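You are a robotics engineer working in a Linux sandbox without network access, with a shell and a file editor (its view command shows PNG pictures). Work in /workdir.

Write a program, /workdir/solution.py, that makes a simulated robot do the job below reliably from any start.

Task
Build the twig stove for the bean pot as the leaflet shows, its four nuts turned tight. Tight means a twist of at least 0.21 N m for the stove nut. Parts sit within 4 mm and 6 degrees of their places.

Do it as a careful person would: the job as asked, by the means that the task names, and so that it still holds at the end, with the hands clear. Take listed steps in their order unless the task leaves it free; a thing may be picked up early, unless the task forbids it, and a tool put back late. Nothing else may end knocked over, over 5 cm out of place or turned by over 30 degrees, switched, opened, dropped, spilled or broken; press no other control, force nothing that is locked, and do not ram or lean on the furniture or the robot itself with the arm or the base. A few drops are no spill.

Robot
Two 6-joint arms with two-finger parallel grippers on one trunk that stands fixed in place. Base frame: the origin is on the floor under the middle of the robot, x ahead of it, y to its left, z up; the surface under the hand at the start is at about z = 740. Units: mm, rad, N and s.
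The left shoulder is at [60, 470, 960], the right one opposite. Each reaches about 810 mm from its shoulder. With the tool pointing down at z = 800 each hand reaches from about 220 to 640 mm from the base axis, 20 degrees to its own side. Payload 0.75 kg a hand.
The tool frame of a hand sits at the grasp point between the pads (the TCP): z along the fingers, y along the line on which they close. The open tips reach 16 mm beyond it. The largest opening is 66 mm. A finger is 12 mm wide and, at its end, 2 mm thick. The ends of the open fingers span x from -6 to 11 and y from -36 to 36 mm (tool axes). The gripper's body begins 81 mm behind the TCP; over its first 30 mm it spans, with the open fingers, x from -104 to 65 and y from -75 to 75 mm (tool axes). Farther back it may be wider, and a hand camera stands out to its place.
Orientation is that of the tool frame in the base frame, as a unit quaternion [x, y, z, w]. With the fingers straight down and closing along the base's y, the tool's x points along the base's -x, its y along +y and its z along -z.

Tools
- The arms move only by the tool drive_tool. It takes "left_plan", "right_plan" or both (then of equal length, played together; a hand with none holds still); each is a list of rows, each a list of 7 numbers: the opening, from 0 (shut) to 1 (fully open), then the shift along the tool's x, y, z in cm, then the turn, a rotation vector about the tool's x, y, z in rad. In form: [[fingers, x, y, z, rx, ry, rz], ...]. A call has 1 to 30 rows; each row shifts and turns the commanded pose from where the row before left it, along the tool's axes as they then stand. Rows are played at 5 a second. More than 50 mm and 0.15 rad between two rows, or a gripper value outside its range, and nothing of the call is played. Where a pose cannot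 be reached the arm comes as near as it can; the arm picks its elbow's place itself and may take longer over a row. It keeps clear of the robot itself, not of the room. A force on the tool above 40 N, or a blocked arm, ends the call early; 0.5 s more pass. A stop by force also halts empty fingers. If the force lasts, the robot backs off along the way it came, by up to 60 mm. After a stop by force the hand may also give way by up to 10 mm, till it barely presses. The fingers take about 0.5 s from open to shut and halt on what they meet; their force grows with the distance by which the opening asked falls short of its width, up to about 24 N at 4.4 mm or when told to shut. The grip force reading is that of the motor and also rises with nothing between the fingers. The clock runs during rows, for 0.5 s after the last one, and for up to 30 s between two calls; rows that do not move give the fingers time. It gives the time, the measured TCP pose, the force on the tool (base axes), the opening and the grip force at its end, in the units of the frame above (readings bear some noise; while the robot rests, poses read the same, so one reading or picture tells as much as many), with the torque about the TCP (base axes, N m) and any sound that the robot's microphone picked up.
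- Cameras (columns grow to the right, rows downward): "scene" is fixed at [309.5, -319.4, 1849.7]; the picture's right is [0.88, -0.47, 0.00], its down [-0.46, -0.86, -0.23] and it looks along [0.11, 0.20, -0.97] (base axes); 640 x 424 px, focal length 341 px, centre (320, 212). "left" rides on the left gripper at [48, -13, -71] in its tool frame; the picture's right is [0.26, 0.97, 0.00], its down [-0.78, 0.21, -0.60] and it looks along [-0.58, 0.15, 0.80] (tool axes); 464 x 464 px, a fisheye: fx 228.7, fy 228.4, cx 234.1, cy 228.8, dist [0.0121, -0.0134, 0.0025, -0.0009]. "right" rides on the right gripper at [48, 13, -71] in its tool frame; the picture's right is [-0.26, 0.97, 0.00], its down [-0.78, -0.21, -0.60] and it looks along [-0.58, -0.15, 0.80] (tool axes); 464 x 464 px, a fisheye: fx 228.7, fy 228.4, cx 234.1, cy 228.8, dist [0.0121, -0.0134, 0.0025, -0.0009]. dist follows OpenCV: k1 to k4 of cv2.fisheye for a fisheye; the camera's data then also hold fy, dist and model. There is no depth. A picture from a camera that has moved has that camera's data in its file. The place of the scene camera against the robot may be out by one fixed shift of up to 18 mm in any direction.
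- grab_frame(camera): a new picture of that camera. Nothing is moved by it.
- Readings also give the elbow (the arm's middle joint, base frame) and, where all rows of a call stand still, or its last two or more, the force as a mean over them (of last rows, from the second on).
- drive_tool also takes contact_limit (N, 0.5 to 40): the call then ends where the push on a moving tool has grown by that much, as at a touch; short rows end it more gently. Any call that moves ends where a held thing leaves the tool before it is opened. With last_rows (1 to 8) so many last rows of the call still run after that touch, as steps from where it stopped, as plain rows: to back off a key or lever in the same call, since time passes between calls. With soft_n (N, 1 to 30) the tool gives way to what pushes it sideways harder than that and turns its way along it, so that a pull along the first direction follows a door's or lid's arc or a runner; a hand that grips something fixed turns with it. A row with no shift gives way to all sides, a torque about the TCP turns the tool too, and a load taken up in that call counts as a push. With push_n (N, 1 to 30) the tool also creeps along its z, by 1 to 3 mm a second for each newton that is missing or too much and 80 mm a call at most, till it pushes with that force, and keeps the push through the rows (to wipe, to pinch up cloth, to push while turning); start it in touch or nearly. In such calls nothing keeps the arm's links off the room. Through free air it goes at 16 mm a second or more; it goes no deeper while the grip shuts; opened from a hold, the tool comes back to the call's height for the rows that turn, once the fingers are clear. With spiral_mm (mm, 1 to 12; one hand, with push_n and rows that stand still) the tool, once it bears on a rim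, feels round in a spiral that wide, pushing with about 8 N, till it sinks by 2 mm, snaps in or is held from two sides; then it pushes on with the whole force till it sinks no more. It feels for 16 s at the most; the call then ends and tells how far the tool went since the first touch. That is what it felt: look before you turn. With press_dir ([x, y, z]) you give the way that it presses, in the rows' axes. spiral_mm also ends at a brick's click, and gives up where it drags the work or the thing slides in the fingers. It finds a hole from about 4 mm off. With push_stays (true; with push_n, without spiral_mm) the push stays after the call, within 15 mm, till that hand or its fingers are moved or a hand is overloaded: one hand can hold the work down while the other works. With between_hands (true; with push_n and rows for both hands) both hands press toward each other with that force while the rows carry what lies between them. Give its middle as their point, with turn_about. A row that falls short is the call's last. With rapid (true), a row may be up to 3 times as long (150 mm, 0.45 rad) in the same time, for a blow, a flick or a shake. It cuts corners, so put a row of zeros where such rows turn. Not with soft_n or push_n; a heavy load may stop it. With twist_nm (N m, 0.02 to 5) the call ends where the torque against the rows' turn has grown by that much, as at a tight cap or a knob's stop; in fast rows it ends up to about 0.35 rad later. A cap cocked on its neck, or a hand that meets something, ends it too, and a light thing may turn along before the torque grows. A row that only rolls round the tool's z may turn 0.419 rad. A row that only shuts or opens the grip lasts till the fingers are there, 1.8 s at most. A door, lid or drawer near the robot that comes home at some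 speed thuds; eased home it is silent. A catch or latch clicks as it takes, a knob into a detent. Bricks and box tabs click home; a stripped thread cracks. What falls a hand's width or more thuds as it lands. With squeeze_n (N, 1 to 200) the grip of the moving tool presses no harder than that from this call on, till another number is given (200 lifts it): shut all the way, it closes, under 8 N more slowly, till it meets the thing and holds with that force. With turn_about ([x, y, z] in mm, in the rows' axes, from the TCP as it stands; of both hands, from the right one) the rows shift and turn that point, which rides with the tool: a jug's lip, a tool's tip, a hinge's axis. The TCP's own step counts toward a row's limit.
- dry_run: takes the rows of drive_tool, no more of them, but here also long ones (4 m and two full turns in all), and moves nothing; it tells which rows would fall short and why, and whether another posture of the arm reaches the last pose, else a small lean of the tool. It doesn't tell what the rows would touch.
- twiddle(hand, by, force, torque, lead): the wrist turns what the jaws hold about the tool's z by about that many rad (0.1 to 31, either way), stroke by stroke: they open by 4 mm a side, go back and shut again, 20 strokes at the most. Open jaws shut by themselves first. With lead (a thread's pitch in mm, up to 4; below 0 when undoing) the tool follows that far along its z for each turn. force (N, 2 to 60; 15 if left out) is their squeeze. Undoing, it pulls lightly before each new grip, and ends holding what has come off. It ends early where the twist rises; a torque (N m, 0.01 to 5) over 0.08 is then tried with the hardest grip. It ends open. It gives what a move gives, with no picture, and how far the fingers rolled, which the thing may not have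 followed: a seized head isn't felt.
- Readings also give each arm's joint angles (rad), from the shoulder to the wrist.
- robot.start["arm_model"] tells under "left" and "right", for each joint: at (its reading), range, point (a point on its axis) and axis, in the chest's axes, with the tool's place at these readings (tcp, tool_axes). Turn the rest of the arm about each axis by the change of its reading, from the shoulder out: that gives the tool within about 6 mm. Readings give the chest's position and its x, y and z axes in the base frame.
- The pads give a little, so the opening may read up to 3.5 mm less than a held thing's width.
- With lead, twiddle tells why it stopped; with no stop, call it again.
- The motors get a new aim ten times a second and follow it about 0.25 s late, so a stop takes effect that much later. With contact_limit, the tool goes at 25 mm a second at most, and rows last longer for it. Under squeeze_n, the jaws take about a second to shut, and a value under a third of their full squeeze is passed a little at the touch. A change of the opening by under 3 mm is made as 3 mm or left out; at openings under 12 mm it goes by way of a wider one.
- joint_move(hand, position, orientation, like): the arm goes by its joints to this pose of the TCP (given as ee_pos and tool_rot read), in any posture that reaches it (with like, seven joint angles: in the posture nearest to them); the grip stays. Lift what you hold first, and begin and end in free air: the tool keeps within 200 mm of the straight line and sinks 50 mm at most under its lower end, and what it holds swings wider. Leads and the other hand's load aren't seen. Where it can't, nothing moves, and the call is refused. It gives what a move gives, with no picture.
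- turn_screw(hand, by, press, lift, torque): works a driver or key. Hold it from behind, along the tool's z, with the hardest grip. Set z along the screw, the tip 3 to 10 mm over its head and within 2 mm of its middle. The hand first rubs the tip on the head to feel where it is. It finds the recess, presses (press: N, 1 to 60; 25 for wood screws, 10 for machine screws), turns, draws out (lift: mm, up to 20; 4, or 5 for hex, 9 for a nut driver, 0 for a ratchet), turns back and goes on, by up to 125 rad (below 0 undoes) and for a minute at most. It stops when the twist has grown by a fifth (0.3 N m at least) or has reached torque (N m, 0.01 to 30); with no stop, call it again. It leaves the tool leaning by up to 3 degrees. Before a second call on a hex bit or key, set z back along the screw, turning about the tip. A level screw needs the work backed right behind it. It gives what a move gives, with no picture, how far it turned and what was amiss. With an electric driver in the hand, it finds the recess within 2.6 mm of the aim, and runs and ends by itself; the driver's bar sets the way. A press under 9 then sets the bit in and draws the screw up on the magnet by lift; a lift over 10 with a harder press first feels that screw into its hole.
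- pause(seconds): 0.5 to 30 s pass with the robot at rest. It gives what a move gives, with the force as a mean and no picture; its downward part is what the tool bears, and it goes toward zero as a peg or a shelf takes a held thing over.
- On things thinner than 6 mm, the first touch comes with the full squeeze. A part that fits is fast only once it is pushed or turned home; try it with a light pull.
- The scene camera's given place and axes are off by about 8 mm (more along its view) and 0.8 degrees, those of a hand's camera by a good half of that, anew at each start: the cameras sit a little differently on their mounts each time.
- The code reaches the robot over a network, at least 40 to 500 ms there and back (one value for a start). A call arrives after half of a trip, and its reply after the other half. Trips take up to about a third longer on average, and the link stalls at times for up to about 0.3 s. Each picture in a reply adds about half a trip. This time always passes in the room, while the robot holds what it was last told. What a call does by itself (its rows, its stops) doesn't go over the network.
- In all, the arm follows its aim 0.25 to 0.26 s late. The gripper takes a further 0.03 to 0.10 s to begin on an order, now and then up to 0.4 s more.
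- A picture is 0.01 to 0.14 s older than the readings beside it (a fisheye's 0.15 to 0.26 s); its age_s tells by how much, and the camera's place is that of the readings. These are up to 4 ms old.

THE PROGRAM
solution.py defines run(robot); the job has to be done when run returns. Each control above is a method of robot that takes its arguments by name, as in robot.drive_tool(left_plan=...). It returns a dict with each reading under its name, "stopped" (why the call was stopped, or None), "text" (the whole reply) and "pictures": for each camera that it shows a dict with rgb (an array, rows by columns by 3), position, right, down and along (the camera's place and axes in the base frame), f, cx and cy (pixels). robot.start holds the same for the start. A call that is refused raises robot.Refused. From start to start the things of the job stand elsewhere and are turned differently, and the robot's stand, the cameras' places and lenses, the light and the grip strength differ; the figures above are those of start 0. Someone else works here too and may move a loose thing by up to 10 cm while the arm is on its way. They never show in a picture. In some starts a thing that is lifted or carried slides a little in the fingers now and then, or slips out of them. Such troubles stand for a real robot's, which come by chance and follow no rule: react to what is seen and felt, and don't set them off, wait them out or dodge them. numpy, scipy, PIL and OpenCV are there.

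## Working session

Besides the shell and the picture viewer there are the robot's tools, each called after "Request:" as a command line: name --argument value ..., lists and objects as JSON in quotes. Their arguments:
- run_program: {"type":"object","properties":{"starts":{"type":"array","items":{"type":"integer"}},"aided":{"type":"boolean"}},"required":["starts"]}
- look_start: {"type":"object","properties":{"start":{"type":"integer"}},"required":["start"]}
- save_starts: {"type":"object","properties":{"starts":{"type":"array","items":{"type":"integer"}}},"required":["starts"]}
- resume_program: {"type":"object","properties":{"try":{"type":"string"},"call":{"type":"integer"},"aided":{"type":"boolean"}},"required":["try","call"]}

Start 0 reads:
time: 0.0
left_ee_pos: [286.9, 26.5, 1040.7]
left_tool_rot: [0.002, 1.0, 0.008, -0.003]
left_ft_force: [-0.2, 0.4, -0.3]
left_torque: [-0.02, -0.03, -0.01]
left_width: 66.0
left_finger_force: 0.1
left_joint angles: [1.098, 0.548, 0.0, 0.838, 0.0, 1.775, 1.094]
left_elbow: [154.1, 286.0, 1185.0]
right_ee_pos: [326.0, -262.2, 1101.6]
right_tool_rot: [-0.001, 1.0, -0.004, -0.003]
right_ft_force: [-0.1, 0.1, 0.6]
right_torque: [-0.05, 0.04, 0.01]
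right_width: 66.0
right_finger_force: 0.0
right_joint angles: [0.665, -0.058, 0.0, 1.501, -0.002, 1.71, 0.663]
right_elbow: [92.9, -444.0, 1263.0]
chest position: [0.0, 0.1, 960.0]
chest axes: [[1.0, 0.0004, 0.0], [-0.0004, 1.0, 0.0], [0.0, 0.0, 1.0]]
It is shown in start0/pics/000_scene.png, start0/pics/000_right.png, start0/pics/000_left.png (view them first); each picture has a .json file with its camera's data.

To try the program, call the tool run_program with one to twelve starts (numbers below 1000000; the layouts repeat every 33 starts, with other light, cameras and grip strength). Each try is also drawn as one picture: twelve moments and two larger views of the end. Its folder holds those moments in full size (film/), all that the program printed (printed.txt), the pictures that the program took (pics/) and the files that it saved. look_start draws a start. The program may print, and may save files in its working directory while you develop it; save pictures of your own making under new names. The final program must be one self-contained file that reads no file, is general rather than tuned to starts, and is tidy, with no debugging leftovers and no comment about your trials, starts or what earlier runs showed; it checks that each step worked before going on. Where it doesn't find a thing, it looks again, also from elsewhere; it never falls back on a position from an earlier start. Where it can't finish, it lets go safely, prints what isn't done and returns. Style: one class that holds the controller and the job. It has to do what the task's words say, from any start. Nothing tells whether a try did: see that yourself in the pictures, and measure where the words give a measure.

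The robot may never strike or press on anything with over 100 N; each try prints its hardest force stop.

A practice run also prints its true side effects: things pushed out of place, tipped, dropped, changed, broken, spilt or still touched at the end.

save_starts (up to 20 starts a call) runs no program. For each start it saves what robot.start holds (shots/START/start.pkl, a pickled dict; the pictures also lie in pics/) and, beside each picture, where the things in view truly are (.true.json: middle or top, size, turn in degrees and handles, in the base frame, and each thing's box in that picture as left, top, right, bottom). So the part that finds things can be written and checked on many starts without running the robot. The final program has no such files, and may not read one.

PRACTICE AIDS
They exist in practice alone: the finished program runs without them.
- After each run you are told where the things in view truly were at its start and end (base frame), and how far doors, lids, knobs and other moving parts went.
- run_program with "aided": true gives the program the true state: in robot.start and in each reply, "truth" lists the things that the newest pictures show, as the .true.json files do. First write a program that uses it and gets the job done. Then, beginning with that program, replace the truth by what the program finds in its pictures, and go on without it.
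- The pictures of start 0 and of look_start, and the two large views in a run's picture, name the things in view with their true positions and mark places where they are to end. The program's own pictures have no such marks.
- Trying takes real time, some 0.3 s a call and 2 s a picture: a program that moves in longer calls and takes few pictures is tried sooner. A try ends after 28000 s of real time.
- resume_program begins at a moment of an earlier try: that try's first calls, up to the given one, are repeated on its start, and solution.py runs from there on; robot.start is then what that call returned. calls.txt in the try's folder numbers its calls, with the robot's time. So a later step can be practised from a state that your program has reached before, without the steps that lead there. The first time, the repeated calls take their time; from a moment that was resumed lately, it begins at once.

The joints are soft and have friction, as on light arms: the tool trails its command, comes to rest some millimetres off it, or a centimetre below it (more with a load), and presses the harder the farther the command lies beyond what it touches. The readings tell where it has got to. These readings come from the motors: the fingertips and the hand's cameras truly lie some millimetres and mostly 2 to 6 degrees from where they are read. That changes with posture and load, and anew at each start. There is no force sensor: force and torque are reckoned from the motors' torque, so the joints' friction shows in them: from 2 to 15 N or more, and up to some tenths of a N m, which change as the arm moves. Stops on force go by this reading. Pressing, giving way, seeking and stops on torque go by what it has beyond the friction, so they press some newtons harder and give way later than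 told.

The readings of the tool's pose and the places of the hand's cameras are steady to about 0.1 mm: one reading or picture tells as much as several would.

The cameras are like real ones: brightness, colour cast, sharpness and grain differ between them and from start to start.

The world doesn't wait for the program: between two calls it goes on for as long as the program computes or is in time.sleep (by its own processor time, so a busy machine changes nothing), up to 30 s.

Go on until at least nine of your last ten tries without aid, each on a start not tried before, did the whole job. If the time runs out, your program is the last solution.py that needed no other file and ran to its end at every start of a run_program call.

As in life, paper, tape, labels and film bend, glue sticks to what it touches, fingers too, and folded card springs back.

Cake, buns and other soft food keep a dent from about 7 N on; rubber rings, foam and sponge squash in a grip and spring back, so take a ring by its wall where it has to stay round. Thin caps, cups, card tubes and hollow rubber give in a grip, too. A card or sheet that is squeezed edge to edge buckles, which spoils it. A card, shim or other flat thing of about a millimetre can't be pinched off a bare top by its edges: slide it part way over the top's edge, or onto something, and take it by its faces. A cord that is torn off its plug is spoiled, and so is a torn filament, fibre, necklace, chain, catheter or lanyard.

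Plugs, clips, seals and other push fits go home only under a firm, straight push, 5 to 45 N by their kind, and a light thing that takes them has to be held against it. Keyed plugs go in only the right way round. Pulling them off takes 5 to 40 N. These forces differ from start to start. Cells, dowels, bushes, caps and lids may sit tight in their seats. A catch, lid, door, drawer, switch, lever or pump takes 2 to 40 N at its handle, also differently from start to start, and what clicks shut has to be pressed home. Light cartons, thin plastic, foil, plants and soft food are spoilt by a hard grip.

```bash
cd /workdir; ls -laR . | head -50; cat start0/pics/*.json; nproc; free -g; python3 -c "import cv2, scipy, numpy; print(cv2.__version__, scipy.__version__, numpy.__version__)"
```

```text
.:
total 16
drwxr-xr-x  4 agent agent 4096 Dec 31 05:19 .
drwxr-xr-x 22 root  root  4096 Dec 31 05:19 ..
drwxr-xr-x  2 agent agent 4096 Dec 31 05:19 pics
drwxr-xr-x  3 agent agent 4096 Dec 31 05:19 start0

./pics:
total 8
drwxr-xr-x 2 agent agent 4096 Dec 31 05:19 .
drwxr-xr-x 4 agent agent 4096 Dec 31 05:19 ..

./start0:
total 12
drwxr-xr-x 3 agent agent 4096 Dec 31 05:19 .
drwxr-xr-x 4 agent agent 4096 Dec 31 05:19 ..
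drwxr-xr-x 2 agent agent 4096 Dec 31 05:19 pics

./start0/pics:
total 1068
drwxr-xr-x 2 agent agent   4096 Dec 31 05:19 .
drwxr-xr-x 3 agent agent   4096 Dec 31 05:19 ..
-rw-r--r-- 1 agent agent    271 Jan  1  1970 000_left.json
-rw-r--r-- 1 agent agent 289826 Jan  1  1970 000_left.png
-rw-r--r-- 1 agent agent    276 Jan  1  1970 000_right.json
-rw-r--r-- 1 agent agent 320072 Jan  1  1970 000_right.png
-rw-r--r-- 1 agent agent    197 Jan  1  1970 000_scene.json
-rw-r--r-- 1 agent agent 456036 Jan  1  1970 000_scene.png
{"position": [238.0, 12.0, 1112.7], "right": [-0.2536, 0.9672, 0.0173], "down": [0.7807, 0.194, 0.5941], "along": [0.5712, 0.1642, -0.8043], "f": 228.7, "cx": 234.1, "cy": 228.8, "fy": 228.4, "dist": [0.0121, -0.0134, 0.0025, -0.0009], "model": "fisheye", "age_s": 0.239}{"position": [279.1, -248.7, 1172.1], "right": [0.2535, 0.9673, -0.0091], "down": [0.7798, -0.1988, 0.5935], "along": [0.5723, -0.1576, -0.8048], "f": 228.7, "cx": 234.1, "cy": 228.8, "fy": 228.4, "dist": [0.0121, -0.0134, 0.0025, -0.0009], "model": "fisheye", "age_s": 0.231}{"position": [309.5, -319.4, 1849.7], "right": [0.8815, -0.4721, 0.0], "down": [-0.4597, -0.8582, -0.2283], "along": [0.1078, 0.2013, -0.9736], "f": 341.4, "cx": 320.0, "cy": 212.0, "age_s": 0.087}2
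               total        used        free      shared  buff/cache   available
Mem:               3           0           3           0           0           3
Swap:              0           0           0
4.12.0 1.16.1 2.3.5
```

View /workdir/start0/pics/000_scene.png

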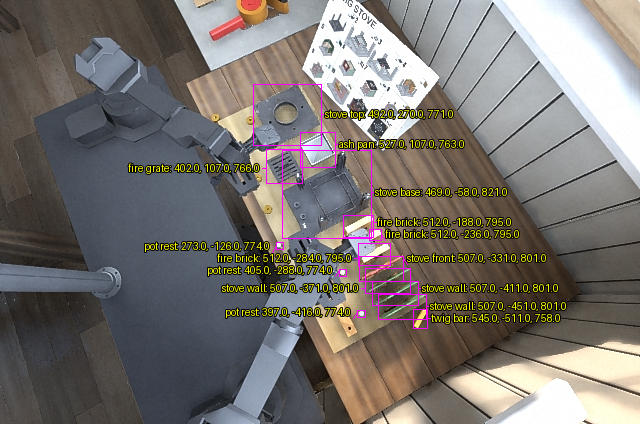

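View /workdir/start0/pics/000_right.png

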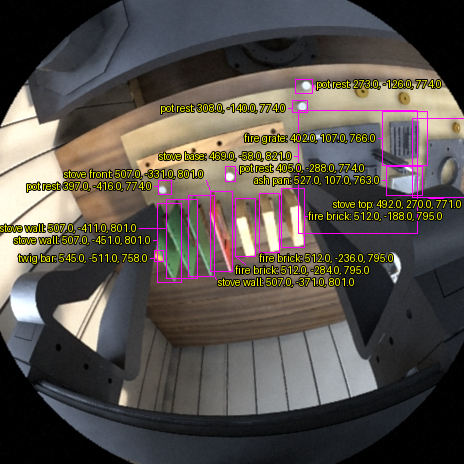

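View /workdir/start0/pics/000_left.png

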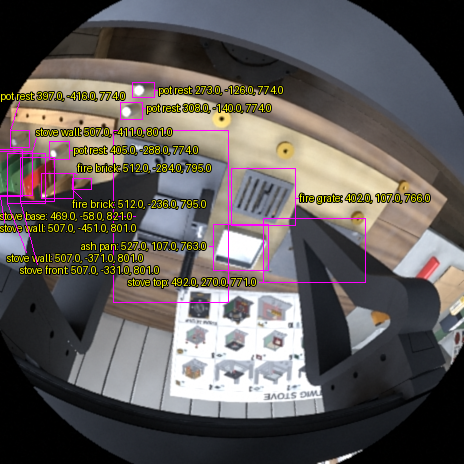

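Request:
save_starts --starts '[0,1,2,3,4,5,6,7,8,9,10,11,12,13,14,15,16,17,18,19]'

```text
shots/0: start.pkl, pics/000_scene.true.json, pics/000_right.true.json, pics/000_left.true.json
shots/1: start.pkl, pics/000_scene.true.json, pics/000_right.true.json, pics/000_left.true.json
shots/2: start.pkl, pics/000_scene.true.json, pics/000_right.true.json, pics/000_left.true.json
shots/3: start.pkl, pics/000_scene.true.json, pics/000_right.true.json, pics/000_left.true.json
shots/4: start.pkl, pics/000_scene.true.json, pics/000_right.true.json, pics/000_left.true.json
shots/5: start.pkl, pics/000_scene.true.json, pics/000_right.true.json, pics/000_left.true.json
shots/6: start.pkl, pics/000_scene.true.json, pics/000_right.true.json, pics/000_left.true.json
shots/7: start.pkl, pics/000_scene.true.json, pics/000_right.true.json, pics/000_left.true.json
shots/8: start.pkl, pics/000_scene.true.json, pics/000_right.true.json, pics/000_left.true.json
shots/9: start.pkl, pics/000_scene.true.json, pics/000_right.true.json, pics/000_left.true.json
shots/10: start.pkl, pics/000_scene.true.json, pics/000_right.true.json, pics/000_left.true.json
shots/11: start.pkl, pics/000_scene.true.json, pics/000_right.true.json, pics/000_left.true.json
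shots/12: start.pkl, pics/000_scene.true.json, pics/000_right.true.json, pics/000_left.true.json
shots/13: start.pkl, pics/000_scene.true.json, pics/000_right.true.json, pics/000_left.true.json
shots/14: start.pkl, pics/000_scene.true.json, pics/000_right.true.json, pics/000_left.true.json
shots/15: start.pkl, pics/000_scene.true.json, pics/000_right.true.json, pics/000_left.true.json
shots/16: start.pkl, pics/000_scene.true.json, pics/000_right.true.json, pics/000_left.true.json
shots/17: start.pkl, pics/000_scene.true.json, pics/000_right.true.json, pics/000_left.true.json
shots/18: start.pkl, pics/000_scene.true.json, pics/000_right.true.json, pics/000_left.true.json
shots/19: start.pkl, pics/000_scene.true.json, pics/000_right.true.json, pics/000_left.true.json
```

Request:
look_start --start 1

```text
time: 0.0
left_ee_pos: [334.0, 112.6, 1044.3]
left_tool_rot: [0.001, 1.0, 0.005, -0.005]
left_ft_force: [-0.1, 0.6, 0.2]
left_torque: [0.05, -0.02, -0.02]
left_width: 65.9
left_finger_force: 0.0
left_joint angles: [0.916, 0.333, 0.0, 1.173, 0.002, 1.653, 0.913]
left_elbow: [154.1, 348.0, 1224.1]
right_ee_pos: [316.5, -157.1, 1065.2]
right_tool_rot: [-0.002, 1.0, -0.007, -0.004]
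right_ft_force: [-0.8, -0.1, -0.4]
right_torque: [0.02, -0.01, 0.03]
right_width: 65.9
right_finger_force: 0.1
right_joint angles: [0.885, 0.166, 0.0, 1.34, -0.002, 1.651, 0.881]
right_elbow: [129.0, -386.2, 1246.0]
chest position: [0.0, -0.2, 959.7]
chest axes: [[1.0, 0.0004, 0.0], [-0.0004, 1.0, 0.0], [0.0, 0.0, 1.0]]
pictures: runs/002_start1/pics/000_scene.png, runs/002_start1/pics/000_right.png, runs/002_start1/pics/000_left.png
```

```bash
cd /workdir; ls shots/0 shots/0/pics; cat shots/0/pics/000_scene.true.json; echo; cat shots/0/pics/000_left.true.json; echo; python3 -c "
import pickle
d=pickle.load(open('shots/0/start.pkl','rb'))
for k,v in d.items():
    if k!='pictures': print(k,':',v)
for k,v in d['pictures'].items(): print(k,{a:(b if a!='rgb' else b.shape) for a,b in v.items()})
"
```

```text
shots/0:
pics
start.pkl

shots/0/pics:
000_left.json
000_left.png
000_left.true.json
000_right.json
000_right.png
000_right.true.json
000_scene.json
000_scene.png
000_scene.true.json
{"time_s": 0.0, "things": [{"name": "stove base", "centre": [469.0, -58.0, 821.0], "size": [176.0, 223.0, 139.0], "yaw": -90.0, "tilt": 0, "foot_top_z": [752.0, 891.0], "box": [282, 150, 371, 238]}, {"name": "ash pan", "centre": [527.0, 107.0, 763.0], "size": [88.0, 88.0, 22.0], "yaw": -90.0, "tilt": 0, "foot_top_z": [752.0, 774.0], "box": [300, 132, 335, 167]}, {"name": "fire grate", "centre": [402.0, 107.0, 766.0], "size": [88.0, 88.0, 29.0], "yaw": -90.0, "tilt": 0, "foot_top_z": [752.0, 781.0], "box": [266, 149, 302, 183]}, {"name": "fire brick", "centre": [512.0, -188.0, 795.0], "size": [86.0, 18.0, 86.0], "yaw": 0.0, "tilt": 0, "foot_top_z": [752.0, 838.0], "box": [343, 215, 373, 237]}, {"name": "fire brick", "centre": [512.0, -236.0, 795.0], "size": [86.0, 18.0, 86.0], "yaw": 0.0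, "tilt": 0, "foot_top_z": [752.0, 838.0], "box": [369, 229, 381, 240]}, {"name": "fire brick", "centre": [512.0, -284.0, 795.0], "size": [86.0, 18.0, 86.0], "yaw": 0.0, "tilt": 0, "foot_top_z": [752.0, 838.0], "box": [358, 243, 390, 265]}, {"name": "stove wall", "centre": [507.0, -451.0, 801.0], "size": [134.0, 3.0, 99.0], "yaw": 0.0, "tilt": 2, "foot_top_z": [752.0, 851.0], "box": [378, 294, 426, 319]}, {"name": "stove wall", "centre": [507.0, -411.0, 801.0], "size": [134.0, 3.0, 99.0], "yaw": 0.0, "tilt": 2, "foot_top_z": [752.0, 851.0], "box": [372, 281, 418, 305]}, {"name": "stove wall", "centre": [507.0, -371.0, 801.0], "size": [134.0, 3.0, 99.0], "yaw": 0.0, "tilt": 2, "foot_top_z": [752.0, 851.0], "box": [365, 268, 410, 293]}, {"name": "stove front", "centre": [507.0, -331.0, 801.0], "size": [134.0, 3.0, 99.0], "yaw": 0.0, "tilt": 2, "foot_top_z": [752.0, 851.0], "box": [359, 256, 403, 281]}, {"name": "stove top", "centre": [492.0, 270.0, 771.0], "size": [174.0, 174.0, 19.0], "yaw": -90.0, "tilt": 0, "foot_top_z": [762.0, 781.0], "box": [253, 84, 321, 145]}, {"name": "pot rest", "centre": [308.0, -140.0, 774.0], "size": [19.0, 19.0, 45.0], "yaw": -18.0, "tilt": 0, "foot_top_z": [752.0, 797.0]}, {"name": "pot rest", "centre": [397.0, -416.0, 774.0], "size": [19.0, 19.0, 45.0], "yaw": 148.0, "tilt": 0, "foot_top_z": [752.0, 797.0], "box": [357, 310, 365, 317]}, {"name": "pot rest", "centre": [273.0, -126.0, 774.0], "size": [19.0, 19.0, 45.0], "yaw": 99.0, "tilt": 0, "foot_top_z": [752.0, 797.0], "box": [276, 242, 283, 249]}, {"name": "pot rest", "centre": [405.0, -288.0, 774.0], "size": [19.0, 19.0, 45.0], "yaw": 136.0, "tilt": 0, "foot_top_z": [752.0, 797.0], "box": [339, 269, 346, 276]}, {"name": "twig bar", "centre": [545.0, -511.0, 758.0], "size": [58.0, 12.0,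 36.0], "yaw": -151.0, "tilt": 0, "foot_top_z": [740.0, 776.0], "box": [413, 309, 427, 328]}]}
{"time_s": 0.0, "things": [{"name": "stove base", "centre": [469.0, -58.0, 821.0], "size": [176.0, 223.0, 139.0], "yaw": -90.0, "tilt": 0, "foot_top_z": [752.0, 891.0], "box": [113, 130, 228, 302]}, {"name": "ash pan", "centre": [527.0, 107.0, 763.0], "size": [88.0, 88.0, 22.0], "yaw": -90.0, "tilt": 0, "foot_top_z": [752.0, 774.0], "box": [213, 224, 268, 270]}, {"name": "fire grate", "centre": [402.0, 107.0, 766.0], "size": [88.0, 88.0, 29.0], "yaw": -90.0, "tilt": 0, "foot_top_z": [752.0, 781.0], "box": [231, 168, 295, 225]}, {"name": "fire brick", "centre": [512.0, -188.0, 795.0], "size": [86.0, 18.0, 86.0], "yaw": 0.0, "tilt": 0, "foot_top_z": [752.0, 838.0]}, {"name": "fire brick", "centre": [512.0, -236.0, 795.0], "size": [86.0, 18.0, 86.0], "yaw": 0.0, "tilt": 0, "foot_top_z": [752.0, 838.0], "box": [72, 178, 91, 189]}, {"name": "fire brick", "centre": [512.0, -284.0, 795.0], "size": [86.0, 18.0, 86.0], "yaw": 0.0, "tilt": 0, "foot_top_z": [752.0, 838.0], "box": [41, 173, 73, 198]}, {"name": "stove wall", "centre": [507.0, -451.0, 801.0], "size": [134.0, 3.0, 99.0], "yaw": 0.0, "tilt": 2, "foot_top_z": [752.0, 851.0], "box": [-13, 149, 22, 196]}, {"name": "stove wall", "centre": [507.0, -411.0, 801.0], "size": [134.0, 3.0, 99.0], "yaw": 0.0, "tilt": 2, "foot_top_z": [752.0, 851.0], "box": [-3, 151, 32, 195]}, {"name": "stove wall", "centre": [507.0, -371.0, 801.0], "size": [134.0, 3.0, 99.0], "yaw": 0.0, "tilt": 2, "foot_top_z": [752.0, 851.0], "box": [7, 153, 45, 203]}, {"name": "stove front", "centre": [507.0, -331.0, 801.0], "size": [134.0, 3.0, 99.0], "yaw": 0.0, "tilt": 2, "foot_top_z": [752.0, 851.0], "box": [20, 157, 54, 201]}, {"name": "stove top", "centre": [492.0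, 270.0, 771.0], "size": [174.0, 174.0, 19.0], "yaw": -90.0, "tilt": 0, "foot_top_z": [762.0, 781.0], "box": [263, 218, 365, 282]}, {"name": "pot rest", "centre": [308.0, -140.0, 774.0], "size": [19.0, 19.0, 45.0], "yaw": -18.0, "tilt": 0, "foot_top_z": [752.0, 797.0], "box": [120, 102, 142, 119]}, {"name": "pot rest", "centre": [397.0, -416.0, 774.0], "size": [19.0, 19.0, 45.0], "yaw": 148.0, "tilt": 0, "foot_top_z": [752.0, 797.0], "box": [10, 130, 29, 147]}, {"name": "pot rest", "centre": [273.0, -126.0, 774.0], "size": [19.0, 19.0, 45.0], "yaw": 99.0, "tilt": 0, "foot_top_z": [752.0, 797.0], "box": [132, 82, 154, 97]}, {"name": "pot rest", "centre": [405.0, -288.0, 774.0], "size": [19.0, 19.0, 45.0], "yaw": 136.0, "tilt": 0, "foot_top_z": [752.0, 797.0], "box": [49, 141, 69, 159]}, {"name": "twig bar", "centre": [545.0, -511.0, 758.0], "size": [58.0, 12.0, 36.0], "yaw": -151.0, "tilt": 0, "foot_top_z": [740.0, 776.0]}]}
stopped : None
text : time: 0.0
left_ee_pos: [286.9, 26.5, 1040.7]
left_tool_rot: [0.002, 1.0, 0.008, -0.003]
left_ft_force: [-0.2, 0.4, -0.3]
left_torque: [-0.02, -0.03, -0.01]
left_width: 66.0
left_finger_force: 0.1
left_joint angles: [1.098, 0.548, 0.0, 0.838, 0.0, 1.775, 1.094]
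left_elbow: [154.1, 286.0, 1185.0]
right_ee_pos: [326.0, -262.2, 1101.6]
right_tool_rot: [-0.001, 1.0, -0.004, -0.003]
right_ft_force: [-0.1, 0.1, 0.6]
right_torque: [-0.05, 0.04, 0.01]
right_width: 66.0
right_finger_force: 0.0
right_joint angles: [0.665, -0.058, 0.0, 1.501, -0.002, 1.71, 0.663]
right_elbow: [92.9, -444.0, 1263.0]
chest position: [0.0, 0.1, 960.0]
chest axes: [[1.0, 0.0004, 0.0], [-0.0004, 1.0, 0.0], [0.0, 0.0, 1.0]]
time : 0.0
left_ee_pos : [286.9, 26.5, 1040.7]
left_tool_rot : [0.002, 1.0, 0.008, -0.003]
left_ft_force : [-0.2, 0.4, -0.3]
left_torque : [-0.02, -0.03, -0.01]
left_width : 66.0
left_finger_force : 0.1
left_joint angles : [1.098, 0.548, 0.0, 0.838, 0.0, 1.775, 1.094]
left_elbow : [154.1, 286.0, 1185.0]
right_ee_pos : [326.0, -262.2, 1101.6]
right_tool_rot : [-0.001, 1.0, -0.004, -0.003]
right_ft_force : [-0.1, 0.1, 0.6]
right_torque : [-0.05, 0.04, 0.01]
right_width : 66.0
right_finger_force : 0.0
right_joint angles : [0.665, -0.058, 0.0, 1.501, -0.002, 1.71, 0.663]
right_elbow : [92.9, -444.0, 1263.0]
chest position : [0.0, 0.1, 960.0]
chest axes : [[1.0, 0.0004, 0.0], [-0.0004, 1.0, 0.0], [0.0, 0.0, 1.0]]
arm_model : {'left': {'at': [1.09799, 0.54786, 0.0, 0.83706, 0.00052, 1.77448, 1.09362], 'range': [[-3.05433, 3.05433], [-1.81514, 1.22173], [0.0, 0.0], [0.03491, 3.10669], [-3.05433, 3.05433], [-1.8326, 2.19911], [-3.05433, 3.05433]], 'point': [[60.0, 470.0, -48.1], [60.0, 470.0, 0.0], [60.0, 470.0, 0.0], [154.3, 285.6, 225.1], [243.8, 110.7, 262.1], [288.6, 23.2, 280.6], [287.7, 24.8, 175.8]], 'axis': [[0.0, 0.0, -1.0], [0.8903, 0.4554, 0.0], [0.0, 0.0, 0.0], [0.8903, 0.4554, 0.0], [-0.4476, 0.8749, -0.1849], [0.8903, 0.4553, -0.0005], [0.0085, -0.0155, 0.9998]], 'slides': [False, False, False, False, False, False, False], 'tcp': [287.0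, 26.3, 80.8], 'tool_axes': [[-1.0, 0.0036, 0.0078], [0.0038, 0.9999, 0.0155], [-0.0077, 0.0155, -0.9999]]}, 'right': {'at': [0.66497, -0.05829, 0.0, 1.50098, -0.00227, 1.70972, 0.66253], 'range': [[-3.05433, 3.05433], [-1.81514, 1.22173], [0.0, 0.0], [0.03491, 3.10669], [-3.05433, 3.05433], [-1.8326, 2.19911], [-3.05433, 3.05433]], 'point': [[60.0, -470.0, -48.0], [60.0, -470.0, 0.0], [60.0, -470.0, 0.0], [93.0, -444.1, 303.0], [249.1, -321.7, 328.5], [327.2, -260.5, 341.3], [326.4, -261.4, 236.6]], 'axis': [[0.0, 0.0, 1.0], [-0.617, 0.787, 0.0], [0.0, 0.0, 0.0], [-0.617, 0.787, 0.0], [0.7805, 0.6119, 0.1278], [-0.6168, 0.7871, -0.0022], [-0.0071, -0.0083, -0.9999]], 'slides': [False, False, False, False, False, False, False], 'tcp': [325.8, -262.2, 141.6], 'tool_axes': [[-1.0, -0.0013, 0.0063], [-0.0014, 1.0, -0.0083], [-0.0063, -0.0083, -0.9999]]}}
scene {'position': array([ 309.5, -319.4, 1849.7]), 'right': array([ 0.8815, -0.4721,  0.    ]), 'down': array([-0.4597, -0.8582, -0.2283]), 'along': array([ 0.1078,  0.2013, -0.9736]), 'f': 341.4, 'cx': 320.0, 'cy': 212.0, 'age_s': 0.087, 'rgb': (424, 640, 3)}
right {'position': array([ 279.1, -248.7, 1172.1]), 'right': array([ 0.2535,  0.9673, -0.0091]), 'down': array([ 0.7798, -0.1988,  0.5935]), 'along': array([ 0.5723, -0.1576, -0.8048]), 'f': 228.7, 'cx': 234.1, 'cy': 228.8, 'fy': 228.4, 'dist': array([ 0.0121, -0.0134,  0.0025, -0.0009]), 'model': 'fisheye', 'age_s': 0.231, 'rgb': (464, 464, 3)}
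left {'position': array([ 238. ,   12. , 1112.7]), 'right': array([-0.2536,  0.9672,  0.0173]), 'down': array([0.7807, 0.194 , 0.5941]), 'along': array([ 0.5712,  0.1642, -0.8043]), 'f': 228.7, 'cx': 234.1, 'cy': 228.8, 'fy': 228.4, 'dist': array([ 0.0121, -0.0134,  0.0025, -0.0009]), 'model': 'fisheye', 'age_s': 0.239, 'rgb': (464, 464, 3)}
```

View /workdir/runs/002_start1/pics/000_scene.png

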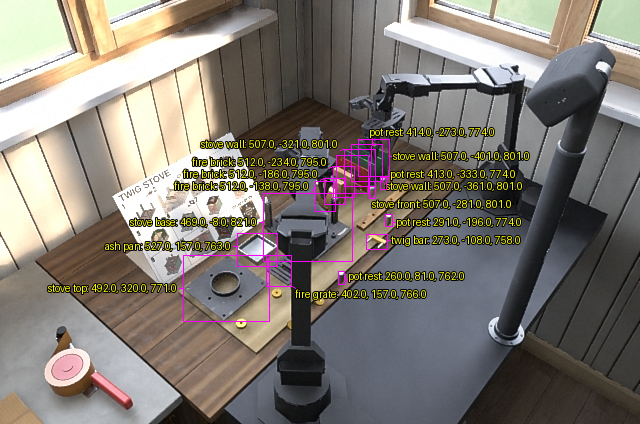

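Request:
save_starts --starts '[20,21,22,23,24,25,26,27,28,29,30,31,32,33,34,66]'

```text
shots/20: start.pkl, pics/000_scene.true.json, pics/000_right.true.json, pics/000_left.true.json
shots/21: start.pkl, pics/000_scene.true.json, pics/000_right.true.json, pics/000_left.true.json
shots/22: start.pkl, pics/000_scene.true.json, pics/000_right.true.json, pics/000_left.true.json
shots/23: start.pkl, pics/000_scene.true.json, pics/000_right.true.json, pics/000_left.true.json
shots/24: start.pkl, pics/000_scene.true.json, pics/000_right.true.json, pics/000_left.true.json
shots/25: start.pkl, pics/000_scene.true.json, pics/000_right.true.json, pics/000_left.true.json
shots/26: start.pkl, pics/000_scene.true.json, pics/000_right.true.json, pics/000_left.true.json
shots/27: start.pkl, pics/000_scene.true.json, pics/000_right.true.json, pics/000_left.true.json
shots/28: start.pkl, pics/000_scene.true.json, pics/000_right.true.json, pics/000_left.true.json
shots/29: start.pkl, pics/000_scene.true.json, pics/000_right.true.json, pics/000_left.true.json
shots/30: start.pkl, pics/000_scene.true.json, pics/000_right.true.json, pics/000_left.true.json
shots/31: start.pkl, pics/000_scene.true.json, pics/000_right.true.json, pics/000_left.true.json
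shots/32: start.pkl, pics/000_scene.true.json, pics/000_right.true.json, pics/000_left.true.json
shots/33: start.pkl, pics/000_scene.true.json, pics/000_right.true.json, pics/000_left.true.json
shots/34: start.pkl, pics/000_scene.true.json, pics/000_right.true.json, pics/000_left.true.json
shots/66: start.pkl, pics/000_scene.true.json, pics/000_right.true.json, pics/000_left.true.json
```

```bash
cd /workdir; mkdir -p dev view; cat > dev/common.py <<'E'
import json,pickle,numpy as np,cv2,glob
def truth(s):
    seen={}
    for c in ('scene','left','right'):
        for t in json.load(open(f'/workdir/shots/{s}/pics/000_{c}.true.json'))['things']:
            seen[(t['name'],tuple(t.get('centre',t.get('top',[]))))]=t
    return list(seen.values())
def start(s): return pickle.load(open(f'/workdir/shots/{s}/start.pkl','rb'))
def tile(ims,cols):
    h=max(i.shape[0] for i in ims);w=max(i.shape[1] for i in ims)
    rows=(len(ims)+cols-1)//cols
    o=np.zeros((rows*h,cols*w,3),np.uint8)
    for k,i in enumerate(ims):
        o[k//cols*h:k//cols*h+i.shape[0],k%cols*w:k%cols*w+i.shape[1]]=i
    return o
def save(n,rgb): cv2.imwrite('/workdir/view/'+n,np.ascontiguousarray(rgb[...,::-1]))
E
cd dev; python3 -c "
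from common import *
for s in range(20):
    d=start(s)
    print('--',s,d['pictures']['scene']['position'],d['pictures']['scene']['f'],d['pictures']['scene']['rgb'].shape,d['left_ee_pos'],d['right_ee_pos'],d['chest position'])
    for t in sorted(truth(s),key=lambda t:t['name']):
        if s<4: print('   ',{k:v for k,v in t.items() if k!='box'})
save('a.png',tile([start(s)['pictures']['scene']['rgb'] for s in range(9)],3))
"
```

```text
-- 0 [ 309.5 -319.4 1849.7] 341.4 (424, 640, 3) [286.9, 26.5, 1040.7] [326.0, -262.2, 1101.6] [0.0, 0.1, 960.0]
    {'name': 'ash pan', 'centre': [527.0, 107.0, 763.0], 'size': [88.0, 88.0, 22.0], 'yaw': -90.0, 'tilt': 0, 'foot_top_z': [752.0, 774.0]}
    {'name': 'fire brick', 'centre': [512.0, -188.0, 795.0], 'size': [86.0, 18.0, 86.0], 'yaw': 0.0, 'tilt': 0, 'foot_top_z': [752.0, 838.0]}
    {'name': 'fire brick', 'centre': [512.0, -236.0, 795.0], 'size': [86.0, 18.0, 86.0], 'yaw': 0.0, 'tilt': 0, 'foot_top_z': [752.0, 838.0]}
    {'name': 'fire brick', 'centre': [512.0, -284.0, 795.0], 'size': [86.0, 18.0, 86.0], 'yaw': 0.0, 'tilt': 0, 'foot_top_z': [752.0, 838.0]}
    {'name': 'fire grate', 'centre': [402.0, 107.0, 766.0], 'size': [88.0, 88.0, 29.0], 'yaw': -90.0, 'tilt': 0, 'foot_top_z': [752.0, 781.0]}
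    {'name': 'pot rest', 'centre': [308.0, -140.0, 774.0], 'size': [19.0, 19.0, 45.0], 'yaw': -18.0, 'tilt': 0, 'foot_top_z': [752.0, 797.0]}
    {'name': 'pot rest', 'centre': [397.0, -416.0, 774.0], 'size': [19.0, 19.0, 45.0], 'yaw': 148.0, 'tilt': 0, 'foot_top_z': [752.0, 797.0]}
    {'name': 'pot rest', 'centre': [273.0, -126.0, 774.0], 'size': [19.0, 19.0, 45.0], 'yaw': 99.0, 'tilt': 0, 'foot_top_z': [752.0, 797.0]}
    {'name': 'pot rest', 'centre': [405.0, -288.0, 774.0], 'size': [19.0, 19.0, 45.0], 'yaw': 136.0, 'tilt': 0, 'foot_top_z': [752.0, 797.0]}
    {'name': 'stove base', 'centre': [469.0, -58.0, 821.0], 'size': [176.0, 223.0, 139.0], 'yaw': -90.0, 'tilt': 0, 'foot_top_z': [752.0, 891.0]}
    {'name': 'stove front', 'centre': [507.0, -331.0, 801.0], 'size': [134.0, 3.0, 99.0], 'yaw': 0.0, 'tilt': 2, 'foot_top_z': [752.0, 851.0]}
    {'name': 'stove top', 'centre': [492.0, 270.0, 771.0], 'size': [174.0, 174.0, 19.0], 'yaw': -90.0, 'tilt': 0, 'foot_top_z': [762.0, 781.0]}
    {'name': 'stove wall', 'centre': [507.0, -451.0, 801.0], 'size': [134.0, 3.0, 99.0], 'yaw': 0.0, 'tilt': 2, 'foot_top_z': [752.0, 851.0]}
    {'name': 'stove wall', 'centre': [507.0, -411.0, 801.0], 'size': [134.0, 3.0, 99.0], 'yaw': 0.0, 'tilt': 2, 'foot_top_z': [752.0, 851.0]}
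    {'name': 'stove wall', 'centre': [507.0, -371.0, 801.0], 'size': [134.0, 3.0, 99.0], 'yaw': 0.0, 'tilt': 2, 'foot_top_z': [752.0, 851.0]}
    {'name': 'twig bar', 'centre': [545.0, -511.0, 758.0], 'size': [58.0, 12.0, 36.0], 'yaw': -151.0, 'tilt': 0, 'foot_top_z': [740.0, 776.0]}
-- 1 [-431.4  985.2 2054.3] 582.5 (424, 640, 3) [334.0, 112.6, 1044.3] [316.5, -157.1, 1065.2] [0.0, -0.2, 959.7]
    {'name': 'ash pan', 'centre': [527.0, 157.0, 763.0], 'size': [88.0, 88.0, 22.0], 'yaw': -90.0, 'tilt': 0, 'foot_top_z': [752.0, 774.0]}
    {'name': 'fire brick', 'centre': [512.0, -138.0, 795.0], 'size': [86.0, 18.0, 86.0], 'yaw': 0.0, 'tilt': 0, 'foot_top_z': [752.0, 838.0]}
    {'name': 'fire brick', 'centre': [512.0, -186.0, 795.0], 'size': [86.0, 18.0, 86.0], 'yaw': 0.0, 'tilt': 0, 'foot_top_z': [752.0, 838.0]}
    {'name': 'fire brick', 'centre': [512.0, -234.0, 795.0], 'size': [86.0, 18.0, 86.0], 'yaw': 0.0, 'tilt': 0, 'foot_top_z': [752.0, 838.0]}
    {'name': 'fire grate', 'centre': [402.0, 157.0, 766.0], 'size': [88.0, 88.0, 29.0], 'yaw': -90.0, 'tilt': 0, 'foot_top_z': [752.0, 781.0]}
    {'name': 'pot rest', 'centre': [260.0, 81.0, 762.0], 'size': [19.0, 19.0, 45.0], 'yaw': -30.0, 'tilt': 0, 'foot_top_z': [740.0, 785.0]}
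    {'name': 'pot rest', 'centre': [291.0, -196.0, 774.0], 'size': [19.0, 19.0, 45.0], 'yaw': -132.0, 'tilt': 0, 'foot_top_z': [752.0, 797.0]}
    {'name': 'pot rest', 'centre': [414.0, -273.0, 774.0], 'size': [19.0, 19.0, 45.0], 'yaw': -104.0, 'tilt': 0, 'foot_top_z': [752.0, 797.0]}
    {'name': 'pot rest', 'centre': [413.0, -333.0, 774.0], 'size': [19.0, 19.0, 45.0], 'yaw': 106.0, 'tilt': 0, 'foot_top_z': [752.0, 797.0]}
    {'name': 'stove base', 'centre': [469.0, -8.0, 821.0], 'size': [176.0, 223.0, 139.0], 'yaw': -90.0, 'tilt': 0, 'foot_top_z': [752.0, 891.0]}
    {'name': 'stove front', 'centre': [507.0, -281.0, 801.0], 'size': [134.0, 3.0, 99.0], 'yaw': 0.0, 'tilt': 2, 'foot_top_z': [752.0, 851.0]}
    {'name': 'stove top', 'centre': [492.0, 320.0, 771.0], 'size': [174.0, 174.0, 19.0], 'yaw': -90.0, 'tilt': 0, 'foot_top_z': [762.0, 781.0]}
    {'name': 'stove wall', 'centre': [507.0, -401.0, 801.0], 'size': [134.0, 3.0, 99.0], 'yaw': 0.0, 'tilt': 2, 'foot_top_z': [752.0, 851.0]}
    {'name': 'stove wall', 'centre': [507.0, -361.0, 801.0], 'size': [134.0, 3.0, 99.0], 'yaw': 0.0, 'tilt': 2, 'foot_top_z': [752.0, 851.0]}
    {'name': 'stove wall', 'centre': [507.0, -321.0, 801.0], 'size': [134.0, 3.0, 99.0], 'yaw': 0.0, 'tilt': 2, 'foot_top_z': [752.0, 851.0]}
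    {'name': 'twig bar', 'centre': [273.0, -108.0, 758.0], 'size': [58.0, 12.0, 36.0], 'yaw': 4.0, 'tilt': 90, 'foot_top_z': [752.0, 764.0]}
-- 2 [  33.1  158.5 2214.2] 582.5 (424, 640, 3) [338.1, 100.6, 986.8] [331.3, -120.2, 987.5] [0.0, 0.1, 960.1]
    {'name': 'ash pan', 'centre': [577.0, 157.0, 763.0], 'size': [88.0, 88.0, 22.0], 'yaw': -90.0, 'tilt': 0, 'foot_top_z': [752.0, 774.0]}
    {'name': 'fire brick', 'centre': [562.0, -138.0, 795.0], 'size': [86.0, 18.0, 86.0], 'yaw': 0.0, 'tilt': 0, 'foot_top_z': [752.0, 838.0]}
    {'name': 'fire brick', 'centre': [562.0, -186.0, 795.0], 'size': [86.0, 18.0, 86.0], 'yaw': 0.0, 'tilt': 0, 'foot_top_z': [752.0, 838.0]}
    {'name': 'fire brick', 'centre': [562.0, -234.0, 795.0], 'size': [86.0, 18.0, 86.0], 'yaw': 0.0, 'tilt': 0, 'foot_top_z': [752.0, 838.0]}
    {'name': 'fire grate', 'centre': [452.0, 157.0, 766.0], 'size': [88.0, 88.0, 29.0], 'yaw': -90.0, 'tilt': 0, 'foot_top_z': [752.0, 781.0]}
    {'name': 'pot rest', 'centre': [360.0, -48.0, 774.0], 'size': [19.0, 19.0, 45.0], 'yaw': 103.0, 'tilt': 0, 'foot_top_z': [752.0, 797.0]}
    {'name': 'pot rest', 'centre': [314.0, -29.0, 762.0], 'size': [19.0, 19.0, 45.0], 'yaw': 118.0, 'tilt': 0, 'foot_top_z': [740.0, 785.0]}
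    {'name': 'pot rest', 'centre': [596.0, -466.0, 749.0], 'size': [19.0, 19.0, 45.0], 'yaw': 0.0, 'tilt': 90, 'foot_top_z': [738.0, 760.0]}
    {'name': 'pot rest', 'centre': [364.0, -344.0, 774.0], 'size': [19.0, 19.0, 45.0], 'yaw': 6.0, 'tilt': 0, 'foot_top_z': [752.0, 797.0]}
    {'name': 'stove base', 'centre': [519.0, -8.0, 821.0], 'size': [176.0, 223.0, 139.0], 'yaw': -90.0, 'tilt': 0, 'foot_top_z': [752.0, 891.0]}
    {'name': 'stove front', 'centre': [557.0, -281.0, 801.0], 'size': [134.0, 3.0, 99.0], 'yaw': 0.0, 'tilt': 2, 'foot_top_z': [752.0, 851.0]}
    {'name': 'stove top', 'centre': [542.0, 320.0, 771.0], 'size': [174.0, 174.0, 19.0], 'yaw': -90.0, 'tilt': 0, 'foot_top_z': [762.0, 781.0]}
    {'name': 'stove wall', 'centre': [557.0, -401.0, 801.0], 'size': [134.0, 3.0, 99.0], 'yaw': 0.0, 'tilt': 2, 'foot_top_z': [752.0, 851.0]}
    {'name': 'stove wall', 'centre': [557.0, -361.0, 801.0], 'size': [134.0, 3.0, 99.0], 'yaw': 0.0, 'tilt': 2, 'foot_top_z': [752.0, 851.0]}
    {'name': 'stove wall', 'centre': [557.0, -321.0, 801.0], 'size': [134.0, 3.0, 99.0], 'yaw': 0.0, 'tilt': 2, 'foot_top_z': [752.0, 851.0]}
    {'name': 'twig bar', 'centre': [326.0, -386.0, 764.0], 'size': [58.0, 12.0, 36.0], 'yaw': -170.0, 'tilt': 17, 'foot_top_z': [738.0, 790.0]}
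-- 3 [  22.1 -102.2 1875.8] 549.4 (424, 640, 3) [351.6, 11.2, 985.5] [449.8, -343.0, 1009.6] [-0.0, -0.1, 960.0]
    {'name': 'ash pan', 'centre': [477.0, 107.0, 763.0], 'size': [88.0, 88.0, 22.0], 'yaw': -90.0, 'tilt': 0, 'foot_top_z': [752.0, 774.0]}
    {'name': 'fire brick', 'centre': [462.0, -188.0, 795.0], 'size': [86.0, 18.0, 86.0], 'yaw': 0.0, 'tilt': 0, 'foot_top_z': [752.0, 838.0]}
    {'name': 'fire brick', 'centre': [462.0, -236.0, 795.0], 'size': [86.0, 18.0, 86.0], 'yaw': 0.0, 'tilt': 0, 'foot_top_z': [752.0, 838.0]}
    {'name': 'fire brick', 'centre': [462.0, -284.0, 795.0], 'size': [86.0, 18.0, 86.0], 'yaw': 0.0, 'tilt': 0, 'foot_top_z': [752.0, 838.0]}
    {'name': 'fire grate', 'centre': [352.0, 107.0, 766.0], 'size': [88.0, 88.0, 29.0], 'yaw': -90.0, 'tilt': 0, 'foot_top_z': [752.0, 781.0]}
    {'name': 'pot rest', 'centre': [355.0, -171.0, 774.0], 'size': [19.0, 19.0, 45.0], 'yaw': 176.0, 'tilt': 0, 'foot_top_z': [752.0, 797.0]}
    {'name': 'pot rest', 'centre': [338.0, -506.0, 749.0], 'size': [19.0, 19.0, 45.0], 'yaw': -170.0, 'tilt': 90, 'foot_top_z': [736.0, 762.0]}
    {'name': 'pot rest', 'centre': [215.0, -172.0, 762.0], 'size': [19.0, 19.0, 45.0], 'yaw': 117.0, 'tilt': 0, 'foot_top_z': [740.0, 785.0]}
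    {'name': 'pot rest', 'centre': [215.0, -409.0, 762.0], 'size': [19.0, 19.0, 45.0], 'yaw': 107.0, 'tilt': 0, 'foot_top_z': [740.0, 785.0]}
    {'name': 'stove base', 'centre': [419.0, -58.0, 821.0], 'size': [176.0, 223.0, 139.0], 'yaw': -90.0, 'tilt': 0, 'foot_top_z': [752.0, 891.0]}
    {'name': 'stove front', 'centre': [457.0, -331.0, 801.0], 'size': [134.0, 3.0, 99.0], 'yaw': 0.0, 'tilt': 2, 'foot_top_z': [752.0, 851.0]}
    {'name': 'stove top', 'centre': [442.0, 270.0, 771.0], 'size': [174.0, 174.0, 19.0], 'yaw': -90.0, 'tilt': 0, 'foot_top_z': [762.0, 781.0]}
    {'name': 'stove wall', 'centre': [457.0, -451.0, 801.0], 'size': [134.0, 3.0, 99.0], 'yaw': 0.0, 'tilt': 2, 'foot_top_z': [752.0, 851.0]}
    {'name': 'stove wall', 'centre': [457.0, -411.0, 801.0], 'size': [134.0, 3.0, 99.0], 'yaw': 0.0, 'tilt': 2, 'foot_top_z': [752.0, 851.0]}
    {'name': 'stove wall', 'centre': [457.0, -371.0, 801.0], 'size': [134.0, 3.0, 99.0], 'yaw': 0.0, 'tilt': 2, 'foot_top_z': [752.0, 851.0]}
    {'name': 'twig bar', 'centre': [360.0, -240.0, 770.0], 'size': [58.0, 12.0, 36.0], 'yaw': -109.0, 'tilt': 0, 'foot_top_z': [752.0, 788.0]}
-- 4 [ 146.1 -654.8 1619.7] 430.6 (424, 640, 3) [286.5, 32.5, 1054.2] [374.2, -373.7, 1039.5] [0.0, -0.1, 960.1]
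-- 5 [ 221.3   90.2 1874.1] 538.2 (424, 640, 3) [351.8, -0.5, 985.3] [427.9, -396.5, 1083.6] [-0.1, 0.2, 960.0]
-- 6 [   5.     2.7 1823.3] 537.3 (424, 640, 3) [287.2, -7.2, 986.1] [281.5, -345.4, 1087.0] [0.1, 0.1, 960.0]
-- 7 [  72.9 -236.6 2124.2] 582.5 (424, 640, 3) [338.0, 99.0, 987.1] [298.3, -190.0, 1109.6] [0.1, -0.0, 959.9]
-- 8 [ -26.7 -104.4 1796.5] 428.9 (424, 640, 3) [345.5, 68.6, 1031.6] [337.1, -247.6, 1079.2] [-0.1, 0.0, 959.9]
-- 9 [ 220.6  113.3 1828.3] 432.1 (424, 640, 3) [288.2, -2.6, 1048.0] [348.1, -314.9, 1039.7] [-0.1, 0.2, 960.2]
-- 10 [ -71.2 -144.8 2120.4] 582.5 (424, 640, 3) [352.2, -4.0, 986.6] [368.8, -296.6, 1025.0] [-0.1, 0.1, 959.8]
-- 11 [  80.  -120.6 1880.1] 444.3 (424, 640, 3) [350.4, 31.2, 1006.1] [350.5, -375.8, 1027.3] [0.1, 0.1, 960.0]
-- 12 [ -64.3  -58.1 1865.7] 577.8 (424, 640, 3) [350.8, 26.1, 985.9] [323.2, -362.9, 1043.4] [0.2, -0.0, 960.1]
-- 13 [  -8.7 -220.8 2147.5] 582.5 (424, 640, 3) [347.4, 55.7, 1022.8] [335.1, -290.9, 1049.8] [-0.1, -0.1, 960.0]
-- 14 [ 118.8 -288.2 1775. ] 416.3 (424, 640, 3) [278.5, 76.6, 1073.8] [316.2, -157.6, 1033.4] [-0.0, 0.0, 960.1]
-- 15 [ -20.1 -193.2 1860.7] 450.4 (424, 640, 3) [350.2, 35.0, 985.8] [378.2, -285.6, 1029.7] [-0.1, 0.1, 960.0]
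-- 16 [ 235.   184.8 1821.8] 411.5 (424, 640, 3) [287.5, 18.2, 1034.6] [352.0, -291.7, 1083.9] [0.1, -0.1, 960.0]
-- 17 [  62.3  318.2 2161.3] 582.5 (424, 640, 3) [287.6, 17.6, 1045.2] [337.3, -246.0, 1054.7] [-0.1, -0.1, 959.9]
-- 18 [ 418.3  975.3 1802.2] 582.5 (424, 640, 3) [350.8, 30.2, 987.0] [440.4, -409.4, 1039.1] [-0.1, -0.3, 960.0]
-- 19 [ 146.8  117.  1860.1] 510.9 (424, 640, 3) [286.9, -17.7, 985.5] [333.3, -364.3, 1101.6] [0.1, 0.1, 960.0]
```

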